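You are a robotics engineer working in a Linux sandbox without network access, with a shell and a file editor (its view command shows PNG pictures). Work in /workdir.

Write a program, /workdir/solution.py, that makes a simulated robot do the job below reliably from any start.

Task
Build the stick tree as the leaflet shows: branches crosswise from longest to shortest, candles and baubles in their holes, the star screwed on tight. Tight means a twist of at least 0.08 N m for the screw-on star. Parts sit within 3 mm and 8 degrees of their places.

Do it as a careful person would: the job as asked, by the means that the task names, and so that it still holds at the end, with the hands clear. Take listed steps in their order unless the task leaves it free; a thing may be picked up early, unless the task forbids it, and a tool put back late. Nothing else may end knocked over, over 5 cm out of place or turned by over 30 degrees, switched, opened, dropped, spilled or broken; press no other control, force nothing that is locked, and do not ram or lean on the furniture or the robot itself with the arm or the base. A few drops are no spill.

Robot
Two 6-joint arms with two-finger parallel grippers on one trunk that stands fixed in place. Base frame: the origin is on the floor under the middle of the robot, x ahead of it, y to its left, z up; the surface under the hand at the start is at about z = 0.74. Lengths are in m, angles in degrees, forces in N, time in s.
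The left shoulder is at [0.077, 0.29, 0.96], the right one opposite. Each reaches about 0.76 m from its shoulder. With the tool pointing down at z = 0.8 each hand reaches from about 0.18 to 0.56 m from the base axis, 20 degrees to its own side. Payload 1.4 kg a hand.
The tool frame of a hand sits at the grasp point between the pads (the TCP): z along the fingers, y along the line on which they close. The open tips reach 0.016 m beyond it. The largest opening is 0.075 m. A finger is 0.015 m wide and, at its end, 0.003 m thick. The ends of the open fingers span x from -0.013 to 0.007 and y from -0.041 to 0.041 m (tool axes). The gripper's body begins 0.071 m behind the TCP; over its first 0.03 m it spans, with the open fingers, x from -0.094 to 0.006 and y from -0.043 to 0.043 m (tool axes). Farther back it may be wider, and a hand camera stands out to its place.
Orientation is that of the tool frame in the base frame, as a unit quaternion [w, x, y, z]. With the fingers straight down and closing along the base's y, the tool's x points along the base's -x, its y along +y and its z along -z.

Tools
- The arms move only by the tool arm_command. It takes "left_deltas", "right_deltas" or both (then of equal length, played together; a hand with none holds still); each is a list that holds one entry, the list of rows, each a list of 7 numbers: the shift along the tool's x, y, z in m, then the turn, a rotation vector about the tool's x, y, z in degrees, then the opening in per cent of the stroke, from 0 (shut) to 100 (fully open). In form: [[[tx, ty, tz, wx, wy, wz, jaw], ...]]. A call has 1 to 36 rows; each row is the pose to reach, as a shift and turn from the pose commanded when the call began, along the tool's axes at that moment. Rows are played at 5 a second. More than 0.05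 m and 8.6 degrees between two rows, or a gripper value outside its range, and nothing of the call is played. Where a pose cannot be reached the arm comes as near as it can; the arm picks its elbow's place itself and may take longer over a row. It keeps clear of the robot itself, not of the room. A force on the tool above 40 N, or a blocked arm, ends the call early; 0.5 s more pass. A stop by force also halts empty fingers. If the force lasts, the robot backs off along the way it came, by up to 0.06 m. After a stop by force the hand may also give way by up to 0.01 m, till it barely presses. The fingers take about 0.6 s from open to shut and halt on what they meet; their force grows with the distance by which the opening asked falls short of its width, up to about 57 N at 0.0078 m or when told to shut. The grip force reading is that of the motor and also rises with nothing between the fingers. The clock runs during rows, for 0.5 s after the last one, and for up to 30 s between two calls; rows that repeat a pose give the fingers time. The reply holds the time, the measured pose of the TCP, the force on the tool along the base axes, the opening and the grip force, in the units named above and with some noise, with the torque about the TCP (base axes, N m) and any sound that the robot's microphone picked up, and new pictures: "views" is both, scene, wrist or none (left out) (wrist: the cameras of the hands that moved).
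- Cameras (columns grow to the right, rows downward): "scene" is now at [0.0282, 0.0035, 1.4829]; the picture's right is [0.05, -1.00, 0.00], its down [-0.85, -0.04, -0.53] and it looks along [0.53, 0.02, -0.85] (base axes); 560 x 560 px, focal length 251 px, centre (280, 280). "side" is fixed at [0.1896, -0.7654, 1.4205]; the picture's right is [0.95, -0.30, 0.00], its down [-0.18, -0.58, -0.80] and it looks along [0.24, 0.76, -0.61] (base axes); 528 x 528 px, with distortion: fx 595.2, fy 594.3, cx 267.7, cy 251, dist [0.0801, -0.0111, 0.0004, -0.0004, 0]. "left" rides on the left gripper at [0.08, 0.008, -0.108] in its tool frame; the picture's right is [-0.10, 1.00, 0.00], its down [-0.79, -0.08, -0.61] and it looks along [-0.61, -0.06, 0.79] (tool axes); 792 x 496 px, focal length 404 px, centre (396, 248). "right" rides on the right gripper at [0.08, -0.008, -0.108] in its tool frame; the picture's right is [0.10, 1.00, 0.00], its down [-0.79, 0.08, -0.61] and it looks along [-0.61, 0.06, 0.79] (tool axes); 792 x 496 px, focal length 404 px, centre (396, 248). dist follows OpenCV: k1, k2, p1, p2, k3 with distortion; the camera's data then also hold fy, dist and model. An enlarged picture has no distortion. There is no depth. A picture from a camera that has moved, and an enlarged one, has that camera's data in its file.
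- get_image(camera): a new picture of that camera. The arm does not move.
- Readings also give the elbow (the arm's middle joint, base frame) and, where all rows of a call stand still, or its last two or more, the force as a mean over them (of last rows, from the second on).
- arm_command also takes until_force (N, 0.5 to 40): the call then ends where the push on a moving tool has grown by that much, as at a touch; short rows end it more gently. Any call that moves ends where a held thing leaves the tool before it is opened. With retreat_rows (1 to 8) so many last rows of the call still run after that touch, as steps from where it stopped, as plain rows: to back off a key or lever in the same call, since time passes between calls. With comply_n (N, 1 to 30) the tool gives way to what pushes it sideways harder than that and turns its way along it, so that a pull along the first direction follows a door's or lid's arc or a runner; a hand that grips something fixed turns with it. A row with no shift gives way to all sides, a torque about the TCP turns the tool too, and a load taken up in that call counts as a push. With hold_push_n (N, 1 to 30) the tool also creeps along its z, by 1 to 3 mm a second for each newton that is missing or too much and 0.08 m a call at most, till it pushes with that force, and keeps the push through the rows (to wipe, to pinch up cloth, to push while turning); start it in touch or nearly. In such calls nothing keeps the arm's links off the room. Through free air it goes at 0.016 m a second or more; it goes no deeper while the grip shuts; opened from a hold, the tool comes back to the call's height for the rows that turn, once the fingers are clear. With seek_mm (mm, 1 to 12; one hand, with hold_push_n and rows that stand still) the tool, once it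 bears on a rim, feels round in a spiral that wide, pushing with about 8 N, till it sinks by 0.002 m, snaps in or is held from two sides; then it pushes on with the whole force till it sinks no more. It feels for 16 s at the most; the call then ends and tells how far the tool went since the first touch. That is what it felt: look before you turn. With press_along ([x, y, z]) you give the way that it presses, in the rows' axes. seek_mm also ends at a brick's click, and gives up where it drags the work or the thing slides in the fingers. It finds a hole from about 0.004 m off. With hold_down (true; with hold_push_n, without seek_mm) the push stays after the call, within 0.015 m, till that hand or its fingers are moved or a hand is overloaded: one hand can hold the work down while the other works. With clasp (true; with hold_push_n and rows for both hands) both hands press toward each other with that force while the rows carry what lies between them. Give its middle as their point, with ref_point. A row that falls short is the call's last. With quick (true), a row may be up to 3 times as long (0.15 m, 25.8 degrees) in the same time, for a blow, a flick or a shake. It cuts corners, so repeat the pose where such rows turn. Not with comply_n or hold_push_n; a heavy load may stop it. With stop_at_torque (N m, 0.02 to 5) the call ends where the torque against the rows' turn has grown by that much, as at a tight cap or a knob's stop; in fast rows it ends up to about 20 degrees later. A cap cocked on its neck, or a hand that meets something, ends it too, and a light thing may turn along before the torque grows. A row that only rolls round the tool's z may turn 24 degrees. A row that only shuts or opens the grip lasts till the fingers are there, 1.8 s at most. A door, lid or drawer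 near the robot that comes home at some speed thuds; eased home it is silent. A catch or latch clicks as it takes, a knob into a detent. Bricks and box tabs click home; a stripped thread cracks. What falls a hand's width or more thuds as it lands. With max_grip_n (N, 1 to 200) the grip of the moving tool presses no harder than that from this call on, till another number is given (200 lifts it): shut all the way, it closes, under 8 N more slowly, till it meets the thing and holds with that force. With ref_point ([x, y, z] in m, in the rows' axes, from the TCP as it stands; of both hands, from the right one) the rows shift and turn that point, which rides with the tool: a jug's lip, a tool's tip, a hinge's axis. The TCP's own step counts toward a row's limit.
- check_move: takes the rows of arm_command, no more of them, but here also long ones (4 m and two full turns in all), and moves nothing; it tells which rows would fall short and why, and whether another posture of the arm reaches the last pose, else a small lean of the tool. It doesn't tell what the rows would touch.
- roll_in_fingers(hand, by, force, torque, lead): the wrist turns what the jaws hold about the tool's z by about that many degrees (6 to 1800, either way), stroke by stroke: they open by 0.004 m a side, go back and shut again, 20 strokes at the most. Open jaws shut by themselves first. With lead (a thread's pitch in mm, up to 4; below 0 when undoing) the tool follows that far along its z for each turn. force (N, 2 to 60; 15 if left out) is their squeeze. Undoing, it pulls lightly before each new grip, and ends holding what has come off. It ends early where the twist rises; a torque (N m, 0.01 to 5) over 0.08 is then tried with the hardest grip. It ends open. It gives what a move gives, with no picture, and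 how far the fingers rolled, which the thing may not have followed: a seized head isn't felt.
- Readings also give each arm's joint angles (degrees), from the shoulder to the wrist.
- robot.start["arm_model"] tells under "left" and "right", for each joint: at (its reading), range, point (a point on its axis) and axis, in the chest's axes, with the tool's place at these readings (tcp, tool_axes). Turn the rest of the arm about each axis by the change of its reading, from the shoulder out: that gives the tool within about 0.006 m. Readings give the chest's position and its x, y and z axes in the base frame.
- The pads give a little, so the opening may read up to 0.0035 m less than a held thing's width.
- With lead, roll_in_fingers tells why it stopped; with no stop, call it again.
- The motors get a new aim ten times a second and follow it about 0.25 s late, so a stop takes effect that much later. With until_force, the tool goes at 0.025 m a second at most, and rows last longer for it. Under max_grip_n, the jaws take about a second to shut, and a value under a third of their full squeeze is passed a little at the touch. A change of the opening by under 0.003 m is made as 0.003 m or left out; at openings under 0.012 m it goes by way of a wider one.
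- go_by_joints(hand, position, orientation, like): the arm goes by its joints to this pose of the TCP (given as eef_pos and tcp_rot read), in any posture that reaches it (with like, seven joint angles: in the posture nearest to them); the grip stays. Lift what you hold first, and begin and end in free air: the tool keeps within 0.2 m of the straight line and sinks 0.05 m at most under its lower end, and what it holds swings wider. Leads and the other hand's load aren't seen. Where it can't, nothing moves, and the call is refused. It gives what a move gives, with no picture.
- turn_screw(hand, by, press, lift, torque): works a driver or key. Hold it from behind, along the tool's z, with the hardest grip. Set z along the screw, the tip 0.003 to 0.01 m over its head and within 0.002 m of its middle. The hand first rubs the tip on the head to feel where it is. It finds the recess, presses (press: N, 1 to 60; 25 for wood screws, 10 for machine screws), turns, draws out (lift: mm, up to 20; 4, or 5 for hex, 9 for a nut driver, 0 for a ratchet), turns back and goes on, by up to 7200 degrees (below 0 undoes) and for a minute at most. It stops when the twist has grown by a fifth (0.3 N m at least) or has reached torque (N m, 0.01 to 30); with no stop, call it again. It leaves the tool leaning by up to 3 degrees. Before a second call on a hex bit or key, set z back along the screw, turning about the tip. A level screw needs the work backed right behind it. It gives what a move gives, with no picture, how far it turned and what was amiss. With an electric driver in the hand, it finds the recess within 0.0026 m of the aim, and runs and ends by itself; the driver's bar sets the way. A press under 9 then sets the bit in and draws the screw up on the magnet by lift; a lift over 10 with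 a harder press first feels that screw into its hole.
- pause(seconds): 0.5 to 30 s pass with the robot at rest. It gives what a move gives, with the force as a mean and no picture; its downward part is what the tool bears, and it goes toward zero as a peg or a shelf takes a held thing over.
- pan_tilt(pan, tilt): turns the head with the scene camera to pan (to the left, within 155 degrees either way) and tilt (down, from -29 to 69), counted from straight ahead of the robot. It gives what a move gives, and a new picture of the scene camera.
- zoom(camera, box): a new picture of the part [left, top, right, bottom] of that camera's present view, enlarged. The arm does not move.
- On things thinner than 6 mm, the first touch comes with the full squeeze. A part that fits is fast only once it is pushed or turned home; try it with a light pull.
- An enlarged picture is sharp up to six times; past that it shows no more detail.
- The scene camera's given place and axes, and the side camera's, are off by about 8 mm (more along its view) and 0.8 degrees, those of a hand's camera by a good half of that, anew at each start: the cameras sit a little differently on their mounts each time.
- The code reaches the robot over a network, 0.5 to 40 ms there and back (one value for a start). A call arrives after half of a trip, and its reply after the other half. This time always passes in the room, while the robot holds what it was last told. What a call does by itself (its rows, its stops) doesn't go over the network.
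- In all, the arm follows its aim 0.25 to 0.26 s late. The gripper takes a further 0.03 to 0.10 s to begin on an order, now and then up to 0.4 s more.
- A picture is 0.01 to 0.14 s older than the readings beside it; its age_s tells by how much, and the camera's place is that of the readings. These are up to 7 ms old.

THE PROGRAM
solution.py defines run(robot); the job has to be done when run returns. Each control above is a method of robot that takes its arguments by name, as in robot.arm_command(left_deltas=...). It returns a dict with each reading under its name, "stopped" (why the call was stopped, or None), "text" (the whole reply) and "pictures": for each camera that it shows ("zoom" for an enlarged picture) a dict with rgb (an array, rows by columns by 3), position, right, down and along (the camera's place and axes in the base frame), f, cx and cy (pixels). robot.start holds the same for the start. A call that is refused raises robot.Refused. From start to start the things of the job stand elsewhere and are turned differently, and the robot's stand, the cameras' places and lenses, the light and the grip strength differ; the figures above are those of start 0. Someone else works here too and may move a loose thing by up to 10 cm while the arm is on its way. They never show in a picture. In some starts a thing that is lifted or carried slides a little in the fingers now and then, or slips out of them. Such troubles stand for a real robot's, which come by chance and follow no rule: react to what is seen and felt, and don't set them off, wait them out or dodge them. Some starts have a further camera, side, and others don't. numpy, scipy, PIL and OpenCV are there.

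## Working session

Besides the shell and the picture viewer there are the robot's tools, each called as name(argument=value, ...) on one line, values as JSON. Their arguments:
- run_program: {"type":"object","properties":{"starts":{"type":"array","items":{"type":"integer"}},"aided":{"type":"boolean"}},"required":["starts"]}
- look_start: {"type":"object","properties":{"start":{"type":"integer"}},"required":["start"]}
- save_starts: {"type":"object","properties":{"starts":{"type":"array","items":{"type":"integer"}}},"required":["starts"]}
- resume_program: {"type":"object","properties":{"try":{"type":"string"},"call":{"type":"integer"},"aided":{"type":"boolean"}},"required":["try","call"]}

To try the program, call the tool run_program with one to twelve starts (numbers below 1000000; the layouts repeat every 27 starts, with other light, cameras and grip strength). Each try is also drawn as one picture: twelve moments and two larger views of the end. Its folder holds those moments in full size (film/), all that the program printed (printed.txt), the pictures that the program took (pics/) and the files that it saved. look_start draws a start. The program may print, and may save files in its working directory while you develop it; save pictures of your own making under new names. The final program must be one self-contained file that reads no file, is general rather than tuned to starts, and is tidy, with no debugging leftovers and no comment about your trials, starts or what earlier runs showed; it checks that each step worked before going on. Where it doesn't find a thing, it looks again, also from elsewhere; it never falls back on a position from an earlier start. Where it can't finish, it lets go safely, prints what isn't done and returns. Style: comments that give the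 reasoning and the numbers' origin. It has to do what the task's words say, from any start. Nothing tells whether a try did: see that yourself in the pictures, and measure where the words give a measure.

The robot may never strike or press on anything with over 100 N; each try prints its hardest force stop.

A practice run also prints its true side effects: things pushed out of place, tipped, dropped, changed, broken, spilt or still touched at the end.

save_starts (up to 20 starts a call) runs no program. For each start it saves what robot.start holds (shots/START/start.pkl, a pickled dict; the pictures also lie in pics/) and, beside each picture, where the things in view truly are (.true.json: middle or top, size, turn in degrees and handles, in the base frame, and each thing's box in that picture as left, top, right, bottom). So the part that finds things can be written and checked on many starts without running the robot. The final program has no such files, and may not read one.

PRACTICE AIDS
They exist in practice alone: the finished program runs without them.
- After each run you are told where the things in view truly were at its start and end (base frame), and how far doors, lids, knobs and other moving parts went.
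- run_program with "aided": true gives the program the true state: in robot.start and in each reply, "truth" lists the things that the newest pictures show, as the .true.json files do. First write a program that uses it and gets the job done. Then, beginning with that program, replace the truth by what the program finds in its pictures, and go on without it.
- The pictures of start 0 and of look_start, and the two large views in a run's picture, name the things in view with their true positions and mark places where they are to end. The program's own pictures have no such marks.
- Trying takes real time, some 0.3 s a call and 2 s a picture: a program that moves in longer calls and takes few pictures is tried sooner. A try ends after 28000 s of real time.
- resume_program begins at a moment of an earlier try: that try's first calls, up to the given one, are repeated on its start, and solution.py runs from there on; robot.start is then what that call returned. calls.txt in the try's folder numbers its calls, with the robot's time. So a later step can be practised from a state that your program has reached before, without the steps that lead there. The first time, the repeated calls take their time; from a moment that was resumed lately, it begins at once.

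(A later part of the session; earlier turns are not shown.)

```bash
cd /workdir && cat src/job.py
```

```text
# ---------------------------------------------------------------- the job

SWING = 90  # the hand turns the star this far at a time; its tips and its faces take turns between the pads


class Seat:
    """A part's place in the tree: `local` in the frame of the part that carries it, reached from `depth` above."""

    def __init__(self, name, local, depth, on=None):
        self.name, self.local, self.depth, self.on, self.thing = name, local, depth, on, None

    def upright(self, foot):
        """Its pose in a tree with no play in its holes."""
        return (self.on.upright(foot) if self.on else foot.T) @ self.local

    def pose(self, foot):
        """Its pose on the part that carries it. Pictures hardly tell how the rod leans once the branches hide it."""
        return self.on.thing.T @ self.local if self.on and self.on.on and self.on.thing else self.upright(foot)


def leaflet():
    """The seats in the leaflet's order. Of the ornaments those at the back come first, while there is most room."""
    rod = Seat("rod", pose(None, (0, 0, SOCKET_TOP - SOCKET_DEPTH)), SOCKET_DEPTH)
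    branches = []
    for level in range(len(BRANCH_LENGTHS)):
        under = SOCKET_DEPTH + level * BRANCH_HEIGHT
        branches.append(Seat(f"branch {level + 1}", pose(rot_z(0 if level % 2 else 90), (0, 0, under + BRANCH_HEIGHT / 2)),
                             ROD_LENGTH - under, rod))
    ornaments = [Seat(ORNAMENT_ON[level], pose(None, (end * (BRANCH_LENGTHS[level] / 2 - HOLE_FROM_END), 0,
                                                      BRANCH_HEIGHT / 2 - STEM_LENGTH)), STEM_LENGTH, branches[level])
                 for level in (1, 0, 5, 4) for end in (1, -1)]
    star = Seat("star", pose(None, (0, 0, BRANCH_HEIGHT / 2 + STAR_SEAT)), branches[-1].depth - BRANCH_HEIGHT - STAR_SEAT, branches[-1])
    return [rod, *branches, *ornaments, star]


def facing(T, like):
    """The turn of T by a multiple of 90 degrees about its z that comes nearest to the pose `like`."""
    return pose(rot_z(90 * round(heading(T[:3, :3].T @ like[:3, 0]) / 90)))


def eased(start, end):
    """Angles from start to end, 6 degrees apart on the average, that set off and stop gently."""
    n = 1 + int(abs(end - start) / 6) + 2 * (abs(end - start) > 15)
    return start + (end - start) * (1 - np.cos(np.linspace(0, np.pi, n + 1)[1:])) / 2


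class Job(Handler):

    def __init__(self, robot):
        super().__init__(robot)
        self.seats, self.tight = leaflet(), False
        self.safe = {}  # the poses at which parts were found to stay within reach

    def empty_seats(self, name=None):
        return [seat for seat in self.seats if seat.thing is None and name in (None, seat.name)]

    def touched(self):
        """What pictures tell of the half hidden parts is kept within the play of their holes. The socket keeps
        the rod square, and ornaments go with their branches."""
        super().touched()
        for seat in self.seats[:-1]:
            if seat.thing and seat.name in ORNAMENTS:
                seat.thing.T = seat.pose(self.bench.foot)
            elif seat.thing:
                T = seat.upright(self.bench.foot)
                aside = 0.001 + 0.02 * max(0, T[2, 3] - BOARD_TOP - SOCKET_TOP)
                most = np.array([aside, aside, 0.0005, *np.radians((1.5, 1.5, 10 if seat.on else 0))])
                seat.thing.T = displaced(T, np.clip(difference(seat.thing.T, T), -most, most))

    def spot_of(self, seat, solids):
        T = seat.pose(self.bench.foot)
        if seat.name in ORNAMENTS:
            return hole_spot(seat.name, T, solids)
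        if seat.name == "star":
            return Spot(seat.name, [shifted(T, (seat.depth - SLEEVE_SLIDE - 0.001) * UP)], 0.016, solids, True, SWING)
        return Spot(seat.name, [T], seat.depth + 0.012, solids, True)

    # ---- getting hold of the next part

    def outlook(self, thing):
        """The loose parts that will be gone when a part's turn comes, and the parts of the tree that will have come."""
        empty = self.empty_seats()
        before = empty[:[seat.name for seat in empty].index(thing.name)]
        names = [seat.name for seat in before] + [thing.name]
        return ([t for t in self.bench.loose if t.name in names],
                [part(seat.name, seat.upright(self.bench.foot)) for seat in before])

    def make_room(self):
        """Move the parts away that the growing tree would put out of reach, while they can still be taken."""
        arms = self.arms.values()
        for thing in list(self.bench.loose):
            if thing in self.safe and gap(thing.T, self.safe[thing])[0] < 0.006 or thing not in self.bench.loose:
                continue
            gone, come = self.outlook(thing)
            later = best_move(arms, self.where_it_lies(thing, gone, come))
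            if come and (later is None or later[0] > 4.5 and best_move(arms, self.where_it_lies(thing), limit=later[0] - 2)):
                goals = [self.spot_of(seat, self.solids(gone, come)) for seat in self.empty_seats(thing.name)[-2:]]
                plan = self.plan_shift(thing, goals, gone, come)
                DEV.say('endangered', thing.name, thing.p.round(3), bool(plan))
                if plan:
                    self.shift(*plan)
                elif len(self.bench.built) < 5:  # the parts that leave the table first may open a way
                    continue
            self.safe[thing] = thing.T

    def plan_move(self, things, seats):
        """The thing that is easiest to bring to the first seat that any of them can be brought to: that thing,
        a Reach at it and the seat; or None."""
        spots = [self.where_it_lies(thing) for thing in things]
        for seat in seats if things else ():
            goal = self.spot_of(seat, self.solids([t for t in things if t in self.bench.loose]))
            moves = [(move, t) for t, spot in zip(things, spots) if (move := best_move(self.arms.values(), goal, spot))]
            if moves:
                (cost, place, take), thing = min(moves, key=lambda m: m[0][0])
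                DEV.say('fetch', seat.name, self.seats.index(seat), take.arm.hand, 'cost %.1f' % cost, 'play', take.play, place.play, 'hold', (take.hold.T[:3, 3] * 1000).round(), take.hold.T[:3, 2].round(2))
                return thing, take, seat

    def fetch(self, seats):
        """Pick up a part in a hold that serves at one of the seats, and return the arm and that seat.

        Ornaments that lie go first, as few seats suit them. The hole at the back may call for a level hand,
        which can take an ornament only out of another hole of the tree. Else the part is laid down afresh."""
        name = seats[0].name
        for _ in range(6):
            loose = [t for t in self.bench.loose if t.name == name]
            lying = [t for t in loose if lies(t)]
            lenders = {seat.thing: seat for seat in self.seats[self.seats.index(seats[0]):] if seat.name == name and seat.thing}
            goals = [self.spot_of(seat, self.solids(loose)) for seat in seats]
            move = self.plan_move(lying, seats)
            shift = None if move else first(self.plan_shift(t, goals) for t in lying)
            if not shift:
                move = move or self.plan_move(loose, seats[:1]) or self.plan_move(list(lenders), seats[:1]) or self.plan_move(loose, seats[1:])
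            if move:
                thing, take, seat = move
                if thing in lenders:
                    self.vacate(lenders[thing])
                    self.bench.loose.append(thing)
                self.pick(thing, take)
                return take.arm, seat
            self.shift(*(shift or first(self.plan_shift(t, goals, anyhow=anyhow) for anyhow in (False, True) for t in loose)
                         or self.plan_clearing(loose)))
        raise Trouble(f"the {name} stays out of reach")

    def plan_clearing(self, things):
        """A part that is in the way of taking one of the things, and how to shift it."""
        for thing, other in itertools.product(things, self.bench.loose):
            near = other is not thing and Solids([other]).gap(moved_beads(thing.T, thing.shape.beads)) < 0.1
            if near and best_move(self.arms.values(), self.where_it_lies(thing, [other])):
                if shift := self.plan_shift(other, [], anyhow=True):
                    return shift
        raise Trouble(f"there is no way to take the {things[0].name}")

    # ---- setting it into the tree

    def thread_on(self, arm, seat):
        """Lower the rod into its socket, or a branch over the rod. Returns the Reach and the eyes."""
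        foot, rod = self.bench.foot, self.seats[0]
        mouth = seat.upright(foot)[:3, 3] + (seat.depth - (BRANCH_HEIGHT / 2 if seat.on else 0)) * UP
        reach, eyes = self.carry(arm, self.spot_of(seat, self.solids()), mouth + np.outer((-0.02 if seat.on else 0.002, 0.01, 0.035), UP))
        turn = facing(seat.upright(foot), reach.T)
        entered = seat.depth - (ROD_LENGTH - ROD_SHAFT)

        def over(height):
            """A branch meets the rod where that leans to, and draws it upright on the way down."""
            lean = apply(rod.thing.T, ROD_NECK * UP) - apply(rod.upright(foot), ROD_NECK * UP) if seat.on else 0
            share = np.clip(1 - (entered - height) / min(entered, 0.036), 0, 1)
            return shifted(seat.upright(foot), share * lean * np.array([1, 1, 0]) + height * UP) @ turn

        steps = [seat.depth - 0.007, seat.depth - 0.019]
        steps += list(np.linspace(steps[-1], -0.002, 2 + int(steps[-1] / 0.045))[1:])
        for attempt in range(4):
            self.line_up(reach, lambda: over(seat.depth + 0.006), (0.0012, 0.0012, 0.003, 1.7), eyes, rod.thing or foot)
            for height in steps:
                goal = over(height) @ inv(arm.grip)
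                self.line(arm, goal, 0.005 if height > entered - 0.01 else 0.008, free=False)
                DEV.say('lowered to %.3f' % height, (difference(arm.tool(), goal) * 1000).round(1))
                if arm.tool()[2, 3] - goal[2, 3] > 0.0045 - min(height, 0):
                    break
            else:
                return reach, eyes
            DEV.say('JAM')
            self.line(arm, over(seat.depth + 0.012) @ inv(arm.grip), 0.008, free=False)
            self.touched()
        raise Trouble(f"the {seat.name} jams")

    def fill(self, arm, seat):
        """Bring what a hand holds into a seat, and see that it sits there."""
        thing = arm.held
        if seat.name in ORNAMENTS or seat.name == "star":
            reach, eyes = self.stick_in(arm, self.spot_of(seat, self.solids()), seat.on.thing, seat.local, seat.depth)
        else:
            reach, eyes = self.thread_on(arm, seat)
        T = seat.pose(self.bench.foot)
        if seat.name == "star":  # a quarter turn starts the thread before the fingers leave it
            tool = arm.tool()
            self.glide(arm, [arm.solve(turned(tool, np.radians(a) * UP, T[:3, 3])) for a in eased(0, -SWING)], free=False)
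            T = arm.tool() @ arm.grip
        self.take_in(seat, thing, T)
        self.let_go(reach)
        self.look(*eyes)
        DEV.say('left', seat.name, '%.2f %d' % (thing.score, thing.seen), (difference(thing.T, seat.pose(self.bench.foot)) * 1000).round(1), 'foot', (difference(self.bench.foot.T, self.bench.frame) * 1000).round(1))
        if not (self.sits(seat) or self.confirm(seat)):
            self.vacate(seat)
            raise Trouble(f"the {seat.name} does not sit in its place")

    def take_in(self, seat, thing, T):
        seat.thing, thing.T = thing, T
        self.bench.built.append(thing)
        self.touched()

    def vacate(self, seat):
        self.bench.built.remove(seat.thing)
        seat.thing = None

    def sits(self, seat):
        """Whether the last look showed a seat's part in its place. The star may still be high on its thread."""
        off = inv(seat.pose(self.bench.foot)) @ seat.thing.T
        high = seat.depth - 0.002 if seat.name == "star" and not self.tight else 0.002
        aside = 0.0025 + (0 if seat.name in ORNAMENTS else 0.02 * (seat.thing.p[2] - BOARD_TOP))  # the rod leans in its socket
        return seat.thing.seen >= 12 and seat.thing.score > 0.6 and np.linalg.norm(off[:2, 3]) < aside and off[2, 3] < high and off[2, 2] > 0.99

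    def confirm(self, seat):
        """Whether a seat's part shows in its place from one of three sides."""
        for arm in self.sides_of(seat.thing):
            self.touched()
            self.look([arm])
            DEV.say('confirm', seat.name, '%.2f %d' % (seat.thing.score, seat.thing.seen), (difference(seat.thing.T, seat.pose(self.bench.foot)) * 1000).round(1))
            if self.sits(seat):
                return True
        return False

    def screw_down(self):
        """Turn the star in strokes till it is tight.

        The wrist's torque reading is mostly friction, but the loose foot is a fine torque wrench: under the
        tree's 6 N it slips on the board at 0.1 to 0.17 N m. The last turns bear down with as much again. They go
        in small steps, and end when the other hand's camera sees the foot begin to turn."""
        seat, foot = self.seats[-1], self.bench.foot
        star = seat.thing

        def tool(azimuth, lower=0.0):
            """The pads lie at the level pair of tips, and go round the foot's axis, so that they don't drag the tree."""
            R = tool_axes(azimuth, 60)
            return pose(R, (*foot.p[:2], star.p[2] + STAR_TIPS - lower) - R @ (-0.004, 0, 0.006))

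        def sweep(arm):
            return [tool(heading(foot.p - arm.shoulder) + a) for a in range(-45, 56, 20)]

        def turn(start, end, push):
            reply = self.glide(arm, [arm.solve(tool(a, 0.001)) for a in eased(start, end)], False, push)
            star.T = pose(rot_z(end - start) @ star.T[:3, :3], star.p)
            torques.append(reply[arm.hand + "_wrist_torque"][2])
            return end

        def foot_heading():
            watcher = self.other(arm)
            view = View(self.hand_picture(watcher), watcher.camera()) if watcher in hands else self.head_view(corners)
            star_pose = star.T
            if self.bench.find_tree(view.fixed(), self.covers(), 0) < 0.5:
                raise Trouble("the foot is not to be seen")
            star.T = star_pose
            return heading(foot.T[:, 0])

        corners = apply(foot.T, [(0.06 * x, 0.06 * y, 0.022) for x in (-1, 1) for y in (-1, 1)])
        arm = max(self.arms.values(), key=lambda arm: min(arm.room(arm.solve(T)) for T in sweep(arm)) + 5 * (gap(arm.tool(), star.T)[0] < 0.12))
        end, now = heading(foot.p - arm.shoulder) - 45, None
        self.park(self.other(arm))
        heights, torques = [], [0.0]
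        while not self.tight:
            start = end + 55 + wrap(heading(star.T[:, 0]) - end - 55, SWING)
            if now is None:
                self.travel(arm, arm.solve(stand_off(tool(start))), FULL_OPENING)
                hands, _ = self.watch(arm, sweep(arm), corners)
                self.line(arm, tool(start), 0.008)
            else:
                self.glide(arm, [arm.solve(tool(a)) for a in eased(now, start)])
            self.touched()
            star.doubt = ((0.002,) * 3, (2, 2, 6))
            self.look(hands, None if len(hands) > 1 else foot.p)
            heights.append((inv(seat.pose(foot)) @ star.T)[2, 3])
            DEV.say('stroke', len(heights), 'height %.2f' % (heights[-1] * 1000), 'score %.2f foot %.2f %d' % (star.score, foot.score, foot.seen), (difference(foot.T, self.bench.frame)[:2] * 1000).round(1), 'yaw %.1f' % heading(foot.T[:, 0]), 'top', ((seat.on.thing.p - foot.p)[:2] * 1000).round(1), 'tq', torques[-1:])
            # With a pitch of 1 mm, eight strokes bring it 2 mm down.
            if min(star.score, foot.score) < 0.5 or len(heights) > 8 and heights[-9] - heights[-1] < 0.0005:
                raise Trouble("the star does not follow its thread")
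            if heights[-1] > 0.0007:  # a stroke is 0.25 mm, a height good to 0.15
                self.set_jaw(arm, 0, 0, 0, max_grip_n=8)
                now = turn(start, end, 0.5)
            else:
                self.set_jaw(arm, 0, 0, 0, max_grip_n=20)
                now, before = start, foot_heading()
                while now > end and not self.tight:
                    now = turn(now, max(end, now - (3 if torques[-1] > np.median(torques) + 0.06 else 10)), 6)
                    self.tight = wrap(before - foot_heading()) > 1.5
                    DEV.say('   step', '%.0f' % (now - end), 'tq', torques[-1], 'yaw %.1f' % heading(foot.T[:, 0]), 'op', arm.opening)
                self.glide(arm, [arm.q], False)
            self.set_jaw(arm, *3 * [FULL_OPENING], max_grip_n=200)
        self.line(arm, stand_off(arm.tool()), 0.008)

    # ---- the whole

    def account_for(self, name):
        """Look for parts of a name that are not known to be anywhere. One may have dropped into its seat."""
        for look_further in (self.survey, *[partial(self.try_seat, seat) for seat in self.empty_seats(name)], partial(self.search, name)):
            if name in self.bench.missing(self.wanted()):
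                look_further()

    def try_seat(self, seat):
        DEV.say('try seat', self.seats.index(seat))
        T = self.spot_of(seat, self.solids()).poses[0][0] if seat.name == "star" else seat.pose(self.bench.foot)
        self.take_in(seat, part(seat.name, T), T)
        if not self.confirm(seat):
            self.vacate(seat)

    def inspect(self):
        """See that every part of the finished tree shows in its place. The rod is hidden by then."""
        unseen = self.seats[:0:-1]
        while unseen:
            seat = unseen[0]
            if not self.confirm(seat):
                if seat.name in ORNAMENTS:
                    self.vacate(seat)
                raise Trouble(f"the {seat.name} does not show in its place")
            unseen = [seat for seat in unseen if not self.sits(seat)]

    def go_on_with(self, arm, seats):
        """Try one of the seats again with a part that is still in the fingers, or else lay it aside."""
        with suppress(Trouble):
            self.measure_held(arm)
        if arm.held:
            seat = first(seat for seat in seats if seat.name == arm.held.name and
                         self.spot_of(seat, self.solids()).cheapest(arm, self.present_hold(arm), MEASURED))
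            self.fill(arm, seat) if seat else self.lay_aside(arm)

    def next_step(self, troubles):
        """Do what is due, the more thoroughly the more `troubles` it has had. Returns whether the tree is finished."""
        empty, holder = self.empty_seats(), first(arm for arm in self.arms.values() if arm.held)
        if holder:
            self.go_on_with(holder, self.empty_seats(empty[0].name) if troubles % 3 else [])
        elif empty:
            name = empty[0].name
            self.account_for(name)
            for thing in list(self.bench.loose):
                if undecided(thing) and thing not in self.safe or thing.name == name and troubles > 2:
                    self.examine(thing)
            if not any(t.name == name for t in self.bench.loose) and self.empty_seats(name):
                raise Trouble(f"the {name} is not to be seen")
            self.make_room()
            if self.empty_seats(name):
                self.fill(*self.fetch(self.empty_seats(name)))
        elif not self.tight:
            self.screw_down()
        else:
            self.inspect()
            return True
        return False

    def build(self):
        """Go through the steps. After a trouble the hands draw back and the table is looked over again."""
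        troubles, upset = Counter(), False
        for _ in range(3 * len(self.seats)):
            stage = len(self.bench.built)
            try:
                if upset:
                    self.draw_back()
                    self.survey()
                if self.next_step(troubles[stage]):
                    return
                DEV.save(self, 'n%d' % len(self.bench.built))
                upset = False
            except (Trouble, self.robot.Refused) as trouble:
                DEV.say('TROUBLE', trouble)
                troubles[stage], upset = troubles[stage] + 1, True
                if troubles[stage] == 9:
                    raise
        raise Trouble("too much went wrong")

    def leave(self):
        """Let go of everything, and take the hands clear."""
        self.draw_back()
        for _, arm in itertools.product(range(3), self.arms.values()):
            with suppress(Trouble, self.robot.Refused):
                if arm.held:
                    self.lay_aside(arm)
                self.park(arm)
```

```bash
cd /workdir && cat src/handle.py
```

```text
# ---------------------------------------------------------------- taking parts up and setting them down

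LIFT = 0.033  # clears all that lies on the table, and keeps a branch below the tree's lowest
JUST_OVER = 0.024  # this far back from a hold the fingertips are clear of the part


def hole_spot(name, T, solids):
    """A hole in which an ornament ends at pose T. It is let go a little higher, and slides down the rest."""
    return Spot(name, [T @ pose(None, h * UP) for h in (0.003, 0.007)], 0.018, solids, True)


def first(results):
    return next(filter(None, results), None)


def lies(thing):
    return thing.name in ORNAMENTS and thing.T[2, 2] < 0.8


class Handler(Scout):
    """Moves single parts."""

    def solids(self, but=(), more=()):
        """For each hand, what it has to keep off while the other is parked."""
        things = self.bench.things(but) + self.bench.room + list(more)
        return {hand: Solids(things, self.other(arm).beads(self.other(arm).solve(PARKED[OTHER[hand]])))
                for hand, arm in self.arms.items()}

    def touched(self):
        """The tree may have shifted."""
        self.bench.foot.doubt = SLID
        for thing in self.bench.built:
            thing.doubt = TOUCHED

    def where_it_lies(self, thing, but=(), more=()):
        return Spot(thing.name, [thing.T], LIFT + (0.012 if thing.name == "rod" else 0), self.solids([thing, *but], more))

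    def see_close(self, arm, thing):
        """Measure a part that a hand is about to take; someone may have moved it."""
        before = thing.T
        self.look([arm])
        DEV.say('pick', thing.name, 'score %.2f seen %d' % (thing.score, thing.seen), 'moved %.4f %.1f' % gap(thing.T, before), 'up %.2f' % thing.T[2, 2])
        if not showed(thing):
            self.bench.loose.remove(thing)
            raise Trouble(f"the {thing.name} is not where it was")
        return abs(apply(thing.T, thing.shape.beads[:, :3]) - apply(before, thing.shape.beads[:, :3])).max()

    def pick(self, thing, reach):
        arm, hold = reach.arm, reach.hold
        self.park(self.other(arm))
        for _ in range(3):
            thing.T = min((thing.T @ turn for turn in twins(thing.name)), key=lambda T: gap(T, reach.T)[1])
            thing.doubt = FOUND
            self.travel(arm, arm.solve(stand_off(thing.T @ hold.T)), reach.opening)
            if self.see_close(arm, thing) < 0.004:
                break
            reach = self.where_it_lies(thing).cheapest(arm, hold, MEASURED)
            if reach is None:
                raise Trouble(f"the {thing.name} lies otherwise than it seemed")
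        else:
            raise Trouble(f"the {thing.name} does not keep still")
        pads, aside = (0, 0, 0.008), max(0.0015, reach.play / 2)
        for attempt in range(3):
            self.line(arm, stand_off(thing.T @ hold.T, JUST_OVER), 0.008, free=not attempt)
            self.see_close(arm, thing)
            tool = thing.T @ hold.T
            self.settle(arm, stand_off(tool, JUST_OVER), pads, (aside, aside, 0.003), 3, way_out(tool))
            self.line(arm, stand_off(tool, 0.005), 0.007)
            miss = self.settle(arm, tool, pads, (0.0015,) * 3, 6, way_out(tool))
            DEV.say('at grip', (miss * 1000).round(1), 'opening', arm.opening, 'asked', arm.jaw)
            thing.doubt = FOUND
            if np.linalg.norm(miss) < 0.005:
                break
        else:
            raise Trouble(f"the fingers do not get round the {thing.name}")
        self.bench.loose.remove(thing)
        thing.found_from, thing.votes = None, {}
        self.set_jaw(arm, hold.width + 0.002, hold.width - 0.002, 0, 0)
        DEV.say('gripped', arm.opening, hold.width)
        if not 0.8 < (arm.opening + 0.001) / hold.width < 1.25:
            self.set_jaw(arm, reach.opening, reach.opening)
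            raise Trouble(f"the fingers missed the {thing.name}")
        # The pads draw the part to the middle between them. A branch that was taken by its edges may fall square.
        arm.held, arm.grip = thing, shifted(inv(hold.T), (inv(arm.tool()) @ thing.T @ hold.T)[:3, 3] * (1, 0, 1))
        if not hold.steady and arm.opening < BRANCH_WIDTH:
            arm.grip = arm.grip @ pose(rot([math.atan(hold.T[2, 1] / hold.T[1, 1]), 0, 0]))
        self.line(arm, shifted(arm.tool(), reach.lift * UP), 0.007)
        self.look([arm])
        DEV.say('lifted %.2f' % thing.score, thing.seen, 'grip off', (difference(arm.grip, inv(hold.T)) * 1000).round(1))

    def present_hold(self, arm):
        back = inv(arm.grip)
        return Hold(back[:3, :3], back[:3, 3], np.zeros(3), arm.opening + 0.001, 0)  # the pads give a millimetre

    def carry(self, arm, spot, points):
        """Bring what a hand holds over a spot, and have the points there watched. The part may slide on the way, so
        it arrives well above the spot if there is room, and is measured again. Returns the Reach and the eyes."""
        for _ in range(3):
            reach = spot.cheapest(arm, self.present_hold(arm), MEASURED)
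            if reach is None:
                break
            above = [arm.solve(shifted(reach.T, (reach.lift + h) * UP) @ reach.hold.T) for h in (0.023, 0.013, 0.006, 0)]
            self.park(self.other(arm))
            self.travel(arm, next((q for q in above if arm.room(q) > 2 and self.obstacles(arm).gap(arm.beads(q)) > 0.006), above[-1]))
            eyes = self.watch(arm, reach.tools(), points)
            self.look(*eyes)
            far, turn = gap(reach.hold.T, inv(arm.grip))
            DEV.say('carried', arm.held.name, 'score %.2f' % arm.held.score, 'slid %.4f %.1f' % (far, turn), 'cost %.1f' % reach.cost, 'play', reach.play, 'hands', len(eyes[0]))
            if far < 0.004 and turn < 4:
                return reach, eyes
        raise Trouble(f"the {arm.held.name} sits badly in the fingers")

    def let_go(self, reach):
        arm = reach.arm
        thing, arm.held = arm.held, None
        self.set_jaw(arm, reach.hold.width - 0.002, reach.opening, reach.opening)
        self.line(arm, stand_off(arm.tool()), 0.008)
        return thing

    def watch(self, arm, tools, points):
        """Bring the other hand's camera to where it sees the points from another side, clear of an arm that is
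        to pass through the poses `tools`. Returns the eyes: the hands that see, and where the head is to look."""
        watcher, way = self.other(arm), [arm.solve(T) for T in tools] + [arm.q]
        carried = arm.carried(min(FULL_OPENING, arm.opening + 0.016))
        swept = np.vstack([arm.beads(q, carried) for q in way if q is not None]) + (0, 0, 0, 0.008)
        across, middle = tools[0][:3, 1], np.mean(points, axis=0)
        q = self.viewpoint(watcher, points, lambda sight: 0.2 * (0.3 + abs(unit(sight) @ across)) / np.linalg.norm(sight),
                           swept, distances=(0.18, 0.22, 0.28, 0.38))
        if q is None:
            return [arm], middle
        self.travel(watcher, q, FULL_OPENING)
        return [arm, watcher], None if arm.held is None or arm.held.name in ORNAMENTS else middle

    def line_up(self, reach, want, within, eyes, carrier):
        """Bring what a hand holds to the pose that the function `want` gives, which goes by the part `carrier`.
        `within` holds the metres along each axis, and the degrees, that it may miss."""
        arm = reach.arm
        for attempt in range(6):
            goal = want() @ inv(arm.grip)
            far, turn = gap(goal, arm.tool())
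            if far > 0.005 or turn > 2:
                self.line(arm, goal, 0.006)
            self.settle(arm, goal, arm.grip[:3, 3], np.multiply(within[:3], 0.8), 8 if attempt else 1)
            if not any(self.look(*eyes) and carrier.score > 0.5 and arm.held.score > 0.4 for _ in range(3)):
                raise Trouble(f"the {arm.held.name} or the {carrier.name} is not where it should be")
            far, turn = gap(reach.hold.T, inv(arm.grip))
            if far > 0.007 or turn > 10:
                raise Trouble(f"the {arm.held.name} has slid in the fingers")
            miss = difference(want(), arm.held.T)
            DEV.say('line up', arm.held.name, 'score %.2f %d on %.2f %d' % (arm.held.score, arm.held.seen, carrier.score, carrier.seen), (miss[:3] * 1000).round(1), np.degrees(miss[3:]).round(1), 'model', ((arm.held.p - (arm.tool() @ arm.grip)[:3, 3]) * 1000).round(1))
            if (np.append(abs(miss[:3]), gap(want(), arm.held.T)[1]) < np.multiply(within, 1 + 0.1 * attempt)).all():
                return

    def stick_in(self, arm, spot, carrier, local, depth=STEM_LENGTH):
        """Set a stem into a hole, or the star's sleeve over its stud, and keep hold of it. `local` is the part's
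        pose there in the frame of the part `carrier`. Returns the Reach and the eyes."""
        thing, seat = arm.held, carrier.T @ local
        reach, eyes = self.carry(arm, spot, apply(seat, np.outer((0.014, 0.02, 0.033), UP)))
        turn, release = pose(rot_z(heading((inv(seat) @ reach.T)[:3, 0]))), (inv(seat) @ reach.T)[2, 3]

        def over(height):
            return carrier.T @ local @ pose(None, height * UP) @ turn

        for attempt in range(6):
            # The chamfer finds the hole from 1.3 mm off. In one short step from there it has no time to stray.
            self.line_up(reach, lambda: over(depth + 0.0035), (0.0007, 0.0007, 0.0015, 3 if thing.name in ORNAMENTS else 1.8), eyes, carrier)
            for height in (depth - 0.0045, depth - 0.007):
                self.line(arm, over(height) @ inv(arm.grip), free=False)
                self.touched()
                seen = self.look(*eyes) and carrier.score > 0.5
                tip = (inv(over(0)) @ arm.tool() @ arm.grip)[:3, 3]
                DEV.say('tip', (tip * 1000).round(1), 'scores %.2f %.2f' % (thing.score, carrier.score), 'carrier', (carrier.T[2, :2] * 1000).round(), '%.1f' % heading(carrier.T[:, 0]))
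                if seen and tip[2] < depth - 0.0025 and np.linalg.norm(tip[:2]) < 0.0023:
                    self.line(arm, over(release) @ inv(arm.grip), 0.004, free=False)
                    self.touched()
                    return reach, eyes
                if not seen or np.linalg.norm(tip[:2]) > 0.0013:
                    break
            self.line(arm, shifted(arm.tool(), (depth + 0.005 - tip[2]) * UP), 0.006, free=False)
            self.touched()
        raise Trouble(f"the {thing.name} does not find its hole")

    def free_poses(self, thing):
        """Poses in which a part could rest clear of the others, each with the rack in whose hole it would stand,
        or None on the board or the table."""
        bench = self.bench
        near = Solids(bench.loose + bench.room[1:])
        for rack, T in bench.rack_holes() if thing.name in ORNAMENTS else ():
            if near.gap(moved_beads(T, thing.shape.beads)) > 0.012:
                yield T, rack
        near = Solids([t for t in bench.things([thing]) if t.name != "board"])
        for attempt in range(6000):
            R, height = (np.eye(3), 0.0) if thing.name == "bauble" and attempt % 2 else resting(thing.name)
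            p = np.array([self.rng.uniform(0.22, 0.58), self.rng.uniform(-0.38, 0.38), 0])
            T = pose(rot_z(self.rng.uniform(0, 360)) @ R)
            T[:3, 3] = p + (bench.floor(p) + height) * UP - T[:3, :3] @ thing.shape.bounds[0] * (1, 1, 0)
            beads = moved_beads(T, thing.shape.beads)
            x, y, _ = apply(inv(bench.frame), beads[:, :3]).T
            if -0.15 < x.min() and x.max() < 0.13 and abs(y).max() < 0.4 and near.gap(beads) > (0.025 if attempt < 1500 else 0.012):
                yield T, None

    def resting_spot(self, thing, T, rack, heights=None):
        solids, heights = self.solids([thing]), heights or (0, 0.003, 0.007)[:2 + (thing.name != "bauble")]
        if rack:
            return hole_spot(thing.name, T, solids)
        return Spot(thing.name, [shifted(T, h * UP) for h in heights], LIFT, solids)

    def put_down(self, arm, T, rack, spot=None):
        """Leave what a hand holds at one of its free poses."""
        thing, spot = arm.held, spot or self.resting_spot(arm.held, T, rack)
        if rack:
            reach, _ = self.stick_in(arm, spot, rack, inv(rack.T) @ T)
        else:
            reach, _ = self.carry(arm, spot, T[:3, 3] + np.outer((0.03, 0.05, 0.07), UP))
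            self.line(arm, shifted(reach.T, 0.006 * UP) @ inv(arm.grip), 0.008)
            self.line(arm, shifted(reach.T, -0.002 * UP) @ inv(arm.grip), 0.003, free=False)
        self.let_go(reach)
        thing.T, thing.doubt = pose(reach.T[:3, :3], T[:3, 3]), SEATED if rack else FOUND
        thing.found_from = arm.camera().p if thing.name == "bauble" and not rack else None
        self.bench.loose.append(thing)
        self.look([arm])
        DEV.say('put down', thing.name, 'score %.2f' % thing.score, 'off %.4f %.1f' % gap(thing.T, reach.T), 'rack' if rack else '')

    def plan_shift(self, thing, goals, but=(), more=(), anyhow=False):
        """The part, a Reach at it, and a free pose for it from where one hold will bring it to one of the spots `goals`,
        once the things `but` are gone and `more` have come. With `anyhow` the pose need not be such a one."""
        arms, here, found = self.arms.values(), self.where_it_lies(thing), []
        if best_move(arms, here) is None:
            return None
        goals = [(goal, best[0] + 5) for goal in goals if (best := best_move(arms, goal))]
        for T, rack in itertools.islice(self.free_poses(thing), 150):
            now = best_move(arms, here, self.resting_spot(thing, T, rack))
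            there = now and self.where_it_lies(part(thing.name, T), [thing, *but], more)
            later = now and first(best_move(arms, goal, there, limit=limit) for goal, limit in goals)
            if later or now and anyhow:
                # An ornament is safest in a hole, and much easier to set into the tree if it stands than if it lies.
                extra = 10 * (rack is None) + 10 * (T[2, 2] < 0.8)
                found.append((now[0] + (later[0] if later else 100) + extra, now[1], T, rack))
                if sum(cost < 100 for cost, *_ in found) == 4:
                    break
        return (thing, *min(found, key=lambda f: f[0])[1:]) if found else None

    def shift(self, thing, take, T, rack):
        DEV.say('shift', thing.name, take.arm.hand, thing.p.round(3), T[:3, 3].round(3), 'rack' if rack else '')
        self.pick(thing, take)
        self.put_down(take.arm, T, rack)

    def get_clear(self, arm):
        """Get a hand clear of what it may touch: straight up with a part, and else back along the fingers."""
        solids = self.obstacles(arm)
        if arm.held:
            beads = moved_beads(arm.tool() @ arm.grip, arm.held.shape.beads)
            height = next((h for h in np.arange(0, 0.2, 0.005) if solids.gap(beads + (0, 0, h, 0)) > 0.005), 0)
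            if height:
                self.line(arm, shifted(arm.tool(), (height + 0.005) * UP), 0.006, free=False)
        elif gap(arm.tool(), PARKED[arm.hand])[0] > 0.04:
            if arm.jaw < arm.opening - 0.002:
                self.set_jaw(arm, *3 * [arm.opening + 0.008], max_grip_n=200)
            q = arm.solve(stand_off(arm.tool()))
            if arm.room(q) > 0 and solids.gap(arm.beads(q)) > min(0.015, solids.gap(arm.beads())):
                self.line(arm, arm.tool(q), 0.008, free=False)

    def draw_back(self):
        for arm in self.arms.values():
            with suppress(Trouble, self.robot.Refused):  # the search for a free way may still get it out
                self.get_clear(arm)

    def measure_held(self, arm):
        """A hand's own camera hardly sees how a part has pivoted, so it shows the part to the other hand."""
        self.park(self.other(arm))
        self.travel(arm, arm.solve(pose(tool_axes(0, 40), (0.38, 0.28 * SIDE[arm.hand], 1.02))))
        self.look(*self.watch(arm, [arm.tool()], [apply(arm.tool() @ arm.grip, arm.held.shape.bounds[0])]))

    def lay_aside(self, arm):
        """Put down what a hand holds. If the fingertips stand out under it, it is let go a little higher."""
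        for heights in None, (0.006, 0.01, 0.016):
            for T, rack in itertools.islice(self.free_poses(arm.held), 300):
                spot = self.resting_spot(arm.held, T, rack, heights)
                if spot.cheapest(arm, self.present_hold(arm), 0.6 * MEASURED):
                    return self.put_down(arm, T, rack, spot)
        raise Trouble(f"there is no place for the {arm.held.name}")
```

```bash
cd /workdir && cat src/plan.py
```

```text
# ---------------------------------------------------------------- choosing how to hold a part

STAND_OFF = 0.045  # a hand comes in and leaves over this length
MEASURED = 2.0  # a hold that has been measured may be this much tighter than one that is only planned


class Hold:
    """The tool's pose T in a part's frame: turned by R, with the part's point `at` at `contact` between the pads."""

    def __init__(self, R, at, contact, width, cost, steady=True):
        self.T, self.width, self.cost, self.steady = pose(R, np.subtract(at, R @ contact)), width, cost, steady


def down_to(R, at, floor, up):
    """Where `at` lies between the pads when the fingertips are 3 mm above `floor`, measured along `up`."""
    lowest = (FINGER[:, :3] * (1, 0, 1) @ (R.T @ up) - FINGER[:, 3]).min()
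    return R.T @ up * (np.dot(at, up) - floor - 0.003 + lowest)


def all_holds(name):
    """The holds for a part. Fingers that lean by some 40 degrees reach both the table and the tree, and their
    camera sees the hole, so other leans cost more; those near 90 are for setting up a part that lies."""
    if name == "rod":
        for pitch, height in itertools.product((55, 65, 75, 85, 95, 110), (0.075, 0.1, 0.125)):
            for flip in (0, 180) if pitch > 80 else (0,):
                yield Hold(tool_axes(0, pitch) @ rot_z(flip), height * UP, (-0.002, 0, 0.004 if pitch < 70 else 0.011),
                           ROD_WIDTH, abs(pitch - 55) / 30 + 10 * height)
    elif name == "candle":
        for pitch, height in itertools.product((0, 15, 30, 40, 50, 56, 62, 70, 80, 90, 110), (0.036, 0.045)):
            for flip in (0, 180) if pitch > 80 else (0,):
                deep = 0.007 if pitch < 60 and height < 0.04 else 0.012
                yield Hold(tool_axes(0, pitch) @ rot_z(flip), height * UP, (-0.002, 0, deep),
                           CANDLE_WIDTH, (abs(pitch - 40) / 25) ** 1.5 + 100 * (height - 0.036))
    elif name == "bauble":
        middle, width, corner = BALL_CENTRE * UP, 2 * BALL_RADIUS, (0.0005, 0, 0.012)
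        for pitch, roll in itertools.product((-30, -15, 0, 15, 30, 40, 50, 60, 70, 85, 100), (0, 20, -20, 40, -40)):
            cost = (abs(pitch - 40) / 35) ** 1.5 + abs(roll) / 15
            for flip in (0, 180) if pitch > 65 and not roll else (0,):
                yield Hold(tool_axes(0, pitch) @ rot_z(roll + flip), middle, (-0.0015, 0, 0.0105 if pitch < 55 else 0.0115), width, cost)
            if 15 < pitch < 70 and not roll:  # a ball that sits on a rack leaves room only for the fingertips' corners
                yield Hold(tool_axes(0, pitch), middle, corner, width, cost + 1)
            if pitch < 0 and abs(roll) < 30:  # under the robot's stand the pads reach just past its middle
                yield Hold(tool_axes(0, pitch) @ rot_z(roll), middle, (0.0045, 0, 0.0125), width, cost + 2)
        # Behind the tree the hand has to lean out sideways. Up to 42 degrees the stem passes the lower fingertip.
        for pitch, roll in itertools.product((25, 33, 40), (60, -60, 75, -75, 90, -90)):
            yield Hold(tool_axes(0, pitch) @ rot_z(roll), middle, corner, width, 2.5)
    elif name == "star":
        # It is taken across two tips. Only the level pair serves on the tree; the others are for moving it.
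        for pitch, turn, flip in itertools.product((40, 50, 60, 70, 80, 90, 105, 120, 135), (0, 72, -72, 144, -144), (0, 180)):
            about = rot([0, np.radians(turn), 0])
            R = about @ tool_axes(90, pitch) @ rot_z(flip)
            at = STAR_CENTRE * UP + about[:, 2] * STAR_OUTER * math.sin(math.pi / 10)
            up = R.T @ (0, -1, 0)
            x = -0.002 - 0.005 * up[0]  # toward the fingertip's lower corner
            z = (down_to(R, at, -STAR_THICKNESS / 2, R @ up) @ up - x * up[0]) / up[2]
            if z < 0.016:
                yield Hold(R, at, (x, 0, z), STAR_SPAN, abs(pitch - 70) / 30 + 2 * (turn != 0))
    else:
        # It is held off its middle, as the gripper's body has to pass the rod. It may lie on its side, or so
        # close to the board's edge that only its upper half can be taken.
        ways = ((0, BRANCH_WIDTH, BRANCH_HEIGHT / 2, 0), (0, BRANCH_WIDTH, BRANCH_HEIGHT / 2 - BOARD_HEIGHT + 0.001, 1.5),
                (90, BRANCH_HEIGHT, BRANCH_WIDTH / 2, 3), (-90, BRANCH_HEIGHT, BRANCH_WIDTH / 2, 3))
        offs = [off for off in (-0.06, -0.025, 0, 0.012, 0.022, 0.035, 0.05, 0.062, 0.075, 0.088) if abs(off) < SHAPES[name].length / 2 - 0.012]
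        for pitch, off, (roll, width, down, cost) in itertools.product((-30, -15, 0, 15, 22, 28, 35, 42, 50), offs, ways):
            turn = rot([np.radians(roll), 0, 0])
            R, at = turn @ tool_axes(0, pitch), np.array([-off, 0, 0])
            contact = down_to(R, at, -down, turn[:, 2]) + R.T @ (0.006 * math.sin(np.radians(pitch)), 0, 0)
            yield Hold(R, at, contact, width, cost + abs(pitch - 38) / 30 + 15 * abs(off - 0.03))
        # Beside the robot's body the hand has to lean sideways. It then holds by the edges, which will do for
        # moving the branch away. The fingertips reach `deep` beyond its top edge.
        leans = np.radians((8, -8, 15, -15, 22, -22, 28, -28))
        for pitch, off, lean, deep in itertools.product((0, 15, 30), offs[1:7], leans, (0.0055, 0.0085)):
            turn, s, c = rot([lean, 0, 0]), abs(math.sin(lean)), math.cos(lean)
            R, at, edge = turn @ tool_axes(0, pitch), np.array([-off, 0, 0]), (BRANCH_HEIGHT * c - BRANCH_WIDTH * s) / 2
            yield Hold(R, at, down_to(R, at, edge - deep - 0.003, turn[:, 2]), BRANCH_WIDTH * c + BRANCH_HEIGHT * s,
                       2 + 6 * s + 0.01 / deep + 30 * abs(off), False)


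@lru_cache(maxsize=None)
def holds(name):
    """The holds in which the part stays clear of the gripper's body, cheapest first."""
    body = PALM["left"], FINGER[FINGER[:, 2] < -0.04] * (1, 0, 1, 1)
    solids = Solids([part(name, np.eye(4))])
    return sorted((h for h in all_holds(name) if solids.gap(moved_beads(h.T, np.vstack(body))) > 0.008),
                  key=lambda h: h.cost)


@lru_cache(maxsize=None)
def twins(name, seated=False):
    """The turns that leave a part as it is. A star that is being seated may face any way."""
    step = 90 if name == "rod" else 5 if name == "candle" and seated else 15 if name in ("candle", "bauble") or seated and name == "star" else 180
    return [pose(rot_z(a)) for a in range(0, 360, step)]


def way_out(tool):
    """Halfway between up and back along the fingers, and parallel to the pads."""
    way = UP - tool[:3, 2]
    return unit(way - tool[:3, 1] * (way @ tool[:3, 1]))


def stand_off(tool, length=STAND_OFF):
    return shifted(tool, length * way_out(tool))


class Reach:
    """An arm at a spot: the part's pose T, how far each finger stands off it when open, and what that costs."""

    def __init__(self, arm, hold, spot, T, play, cost):
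        self.arm, self.hold, self.T, self.play, self.cost = arm, hold, T, play, cost
        self.lift, self.swing = spot.lift, spot.swing
        self.opening = min(FULL_OPENING, hold.width + 2 * max(play, 0.0018))  # the least step of the jaws is 3 mm

    def tools(self):
        """Poses that the tool passes through there."""
        tool = self.T @ self.hold.T
        return ([stand_off(tool)] + [shifted(tool, h * UP) for h in np.arange(0, self.lift + 0.03, 0.02)] +
                [self.T @ pose(rot_z(-a)) @ self.hold.T for a in range(15, self.swing + 1, 15)])


def tightness(solids, beads, tool):
    """Below 1 where there is room: the fingertips need 1.3 mm, and what is farther from them more, up to 10 mm."""
    need = np.minimum(0.0008 + 0.035 * np.linalg.norm(beads[:, :3] - tool[:3, 3], axis=1), 0.01)
    return float((need / np.maximum(solids.gaps(beads), 1e-6)).max())


class Spot:
    """Where a hand is to take or leave a part: at one of `poses`, held `lift` higher on the way, and turned
    there clockwise by `swing` degrees."""

    def __init__(self, name, poses, lift, solids, seated=False, swing=0):
        self.name, self.lift, self.solids, self.seated, self.swing, self.known = name, lift, solids, seated, swing, {}
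        self.poses = [(T @ turn, i) for i, T in enumerate(poses) for turn in twins(name, seated)
                      if solids["left"].gap(moved_beads(shifted(T @ turn, lift * UP), SHAPES[name].beads)) > 0.001]

    def reach(self, arm, hold):
        if (arm, hold) not in self.known:
            self.known[arm, hold] = self.cheapest(arm, hold) if hold.steady or not self.seated else None
        return self.known[arm, hold]

    def cheapest(self, arm, hold, tightest=1.0):
        """The best way for an arm to come here with a hold and to leave again, or None. Later poses cost more."""
        options, solids, best = [], self.solids[arm.hand], None
        for T, rank in self.poses:
            tool = T @ hold.T
            qs = [arm.solve(tool) if tool[2, 2] < 0.2 else None]
            if arm.room(qs[0]) > 3:
                qs += [arm.solve(stand_off(tool)), arm.solve(shifted(tool, self.lift * UP))]
                qs += [arm.solve(T @ pose(rot_z(-a)) @ hold.T) for a in range(30, self.swing + 1, 30)]
                room = min(map(arm.room, qs))
                # With the elbow nearly straight or the wrist bent far to a side, small moves need large turns.
                if room > 3:
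                    clumsy = (28 / elbow_bend(qs[0])) ** 2 + 0.3 / math.cos(max(abs(qs[0][4]), abs(qs[-1][4]))) ** 2
                    options.append((6 / room + 2 * max(0, 4 - room) + clumsy + 0.5 * rank, T, tool, qs))
        for cost, T, tool, qs in sorted(options, key=lambda o: o[0]):
            whole = None
            for play in (0.0006, 0.002, 0.004, 0.008):
                carried = hand_beads(arm.hand, min(FULL_OPENING, hold.width + 2 * play))
                tight = tightness(solids, moved_beads(tool, carried), tool)
                if tight > tightest or best and cost + 0.25 + 3 * max(tight, whole or 0) ** 2 > best.cost - 0.1:
                    break
                whole = whole or max(tightness(solids, arm.beads(q, carried), arm.tool(q))
                                     for q in qs + [(qs[0] + qs[1]) / 2, (qs[0] + qs[2]) / 2])
                total = cost + 0.002 / max(play, 0.001) + 3 * max(tight, whole) ** 2
                if whole < tightest and (best is None or total < best.cost):
                    best = Reach(arm, hold, self, T, play, total)
        return best


def best_move(arms, *spots, limit=20.0):
    """The cheapest arm and hold that serve at all the spots: its cost and a Reach for each spot, or None."""
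    best = None
    for hold, arm in itertools.product(holds(spots[0].name), arms):
        cost, found = hold.cost, []
        for spot in spots:
            # No spot costs less than 0.7, which saves trying most holds.
            reach = spot.reach(arm, hold) if cost + 0.7 * (len(spots) - len(found)) < limit else None
            if reach is None:
                break
            found.append(reach)
            cost += reach.cost
        if len(found) == len(spots) and cost < limit:
            best, limit = (cost, *found), cost
    return best
```

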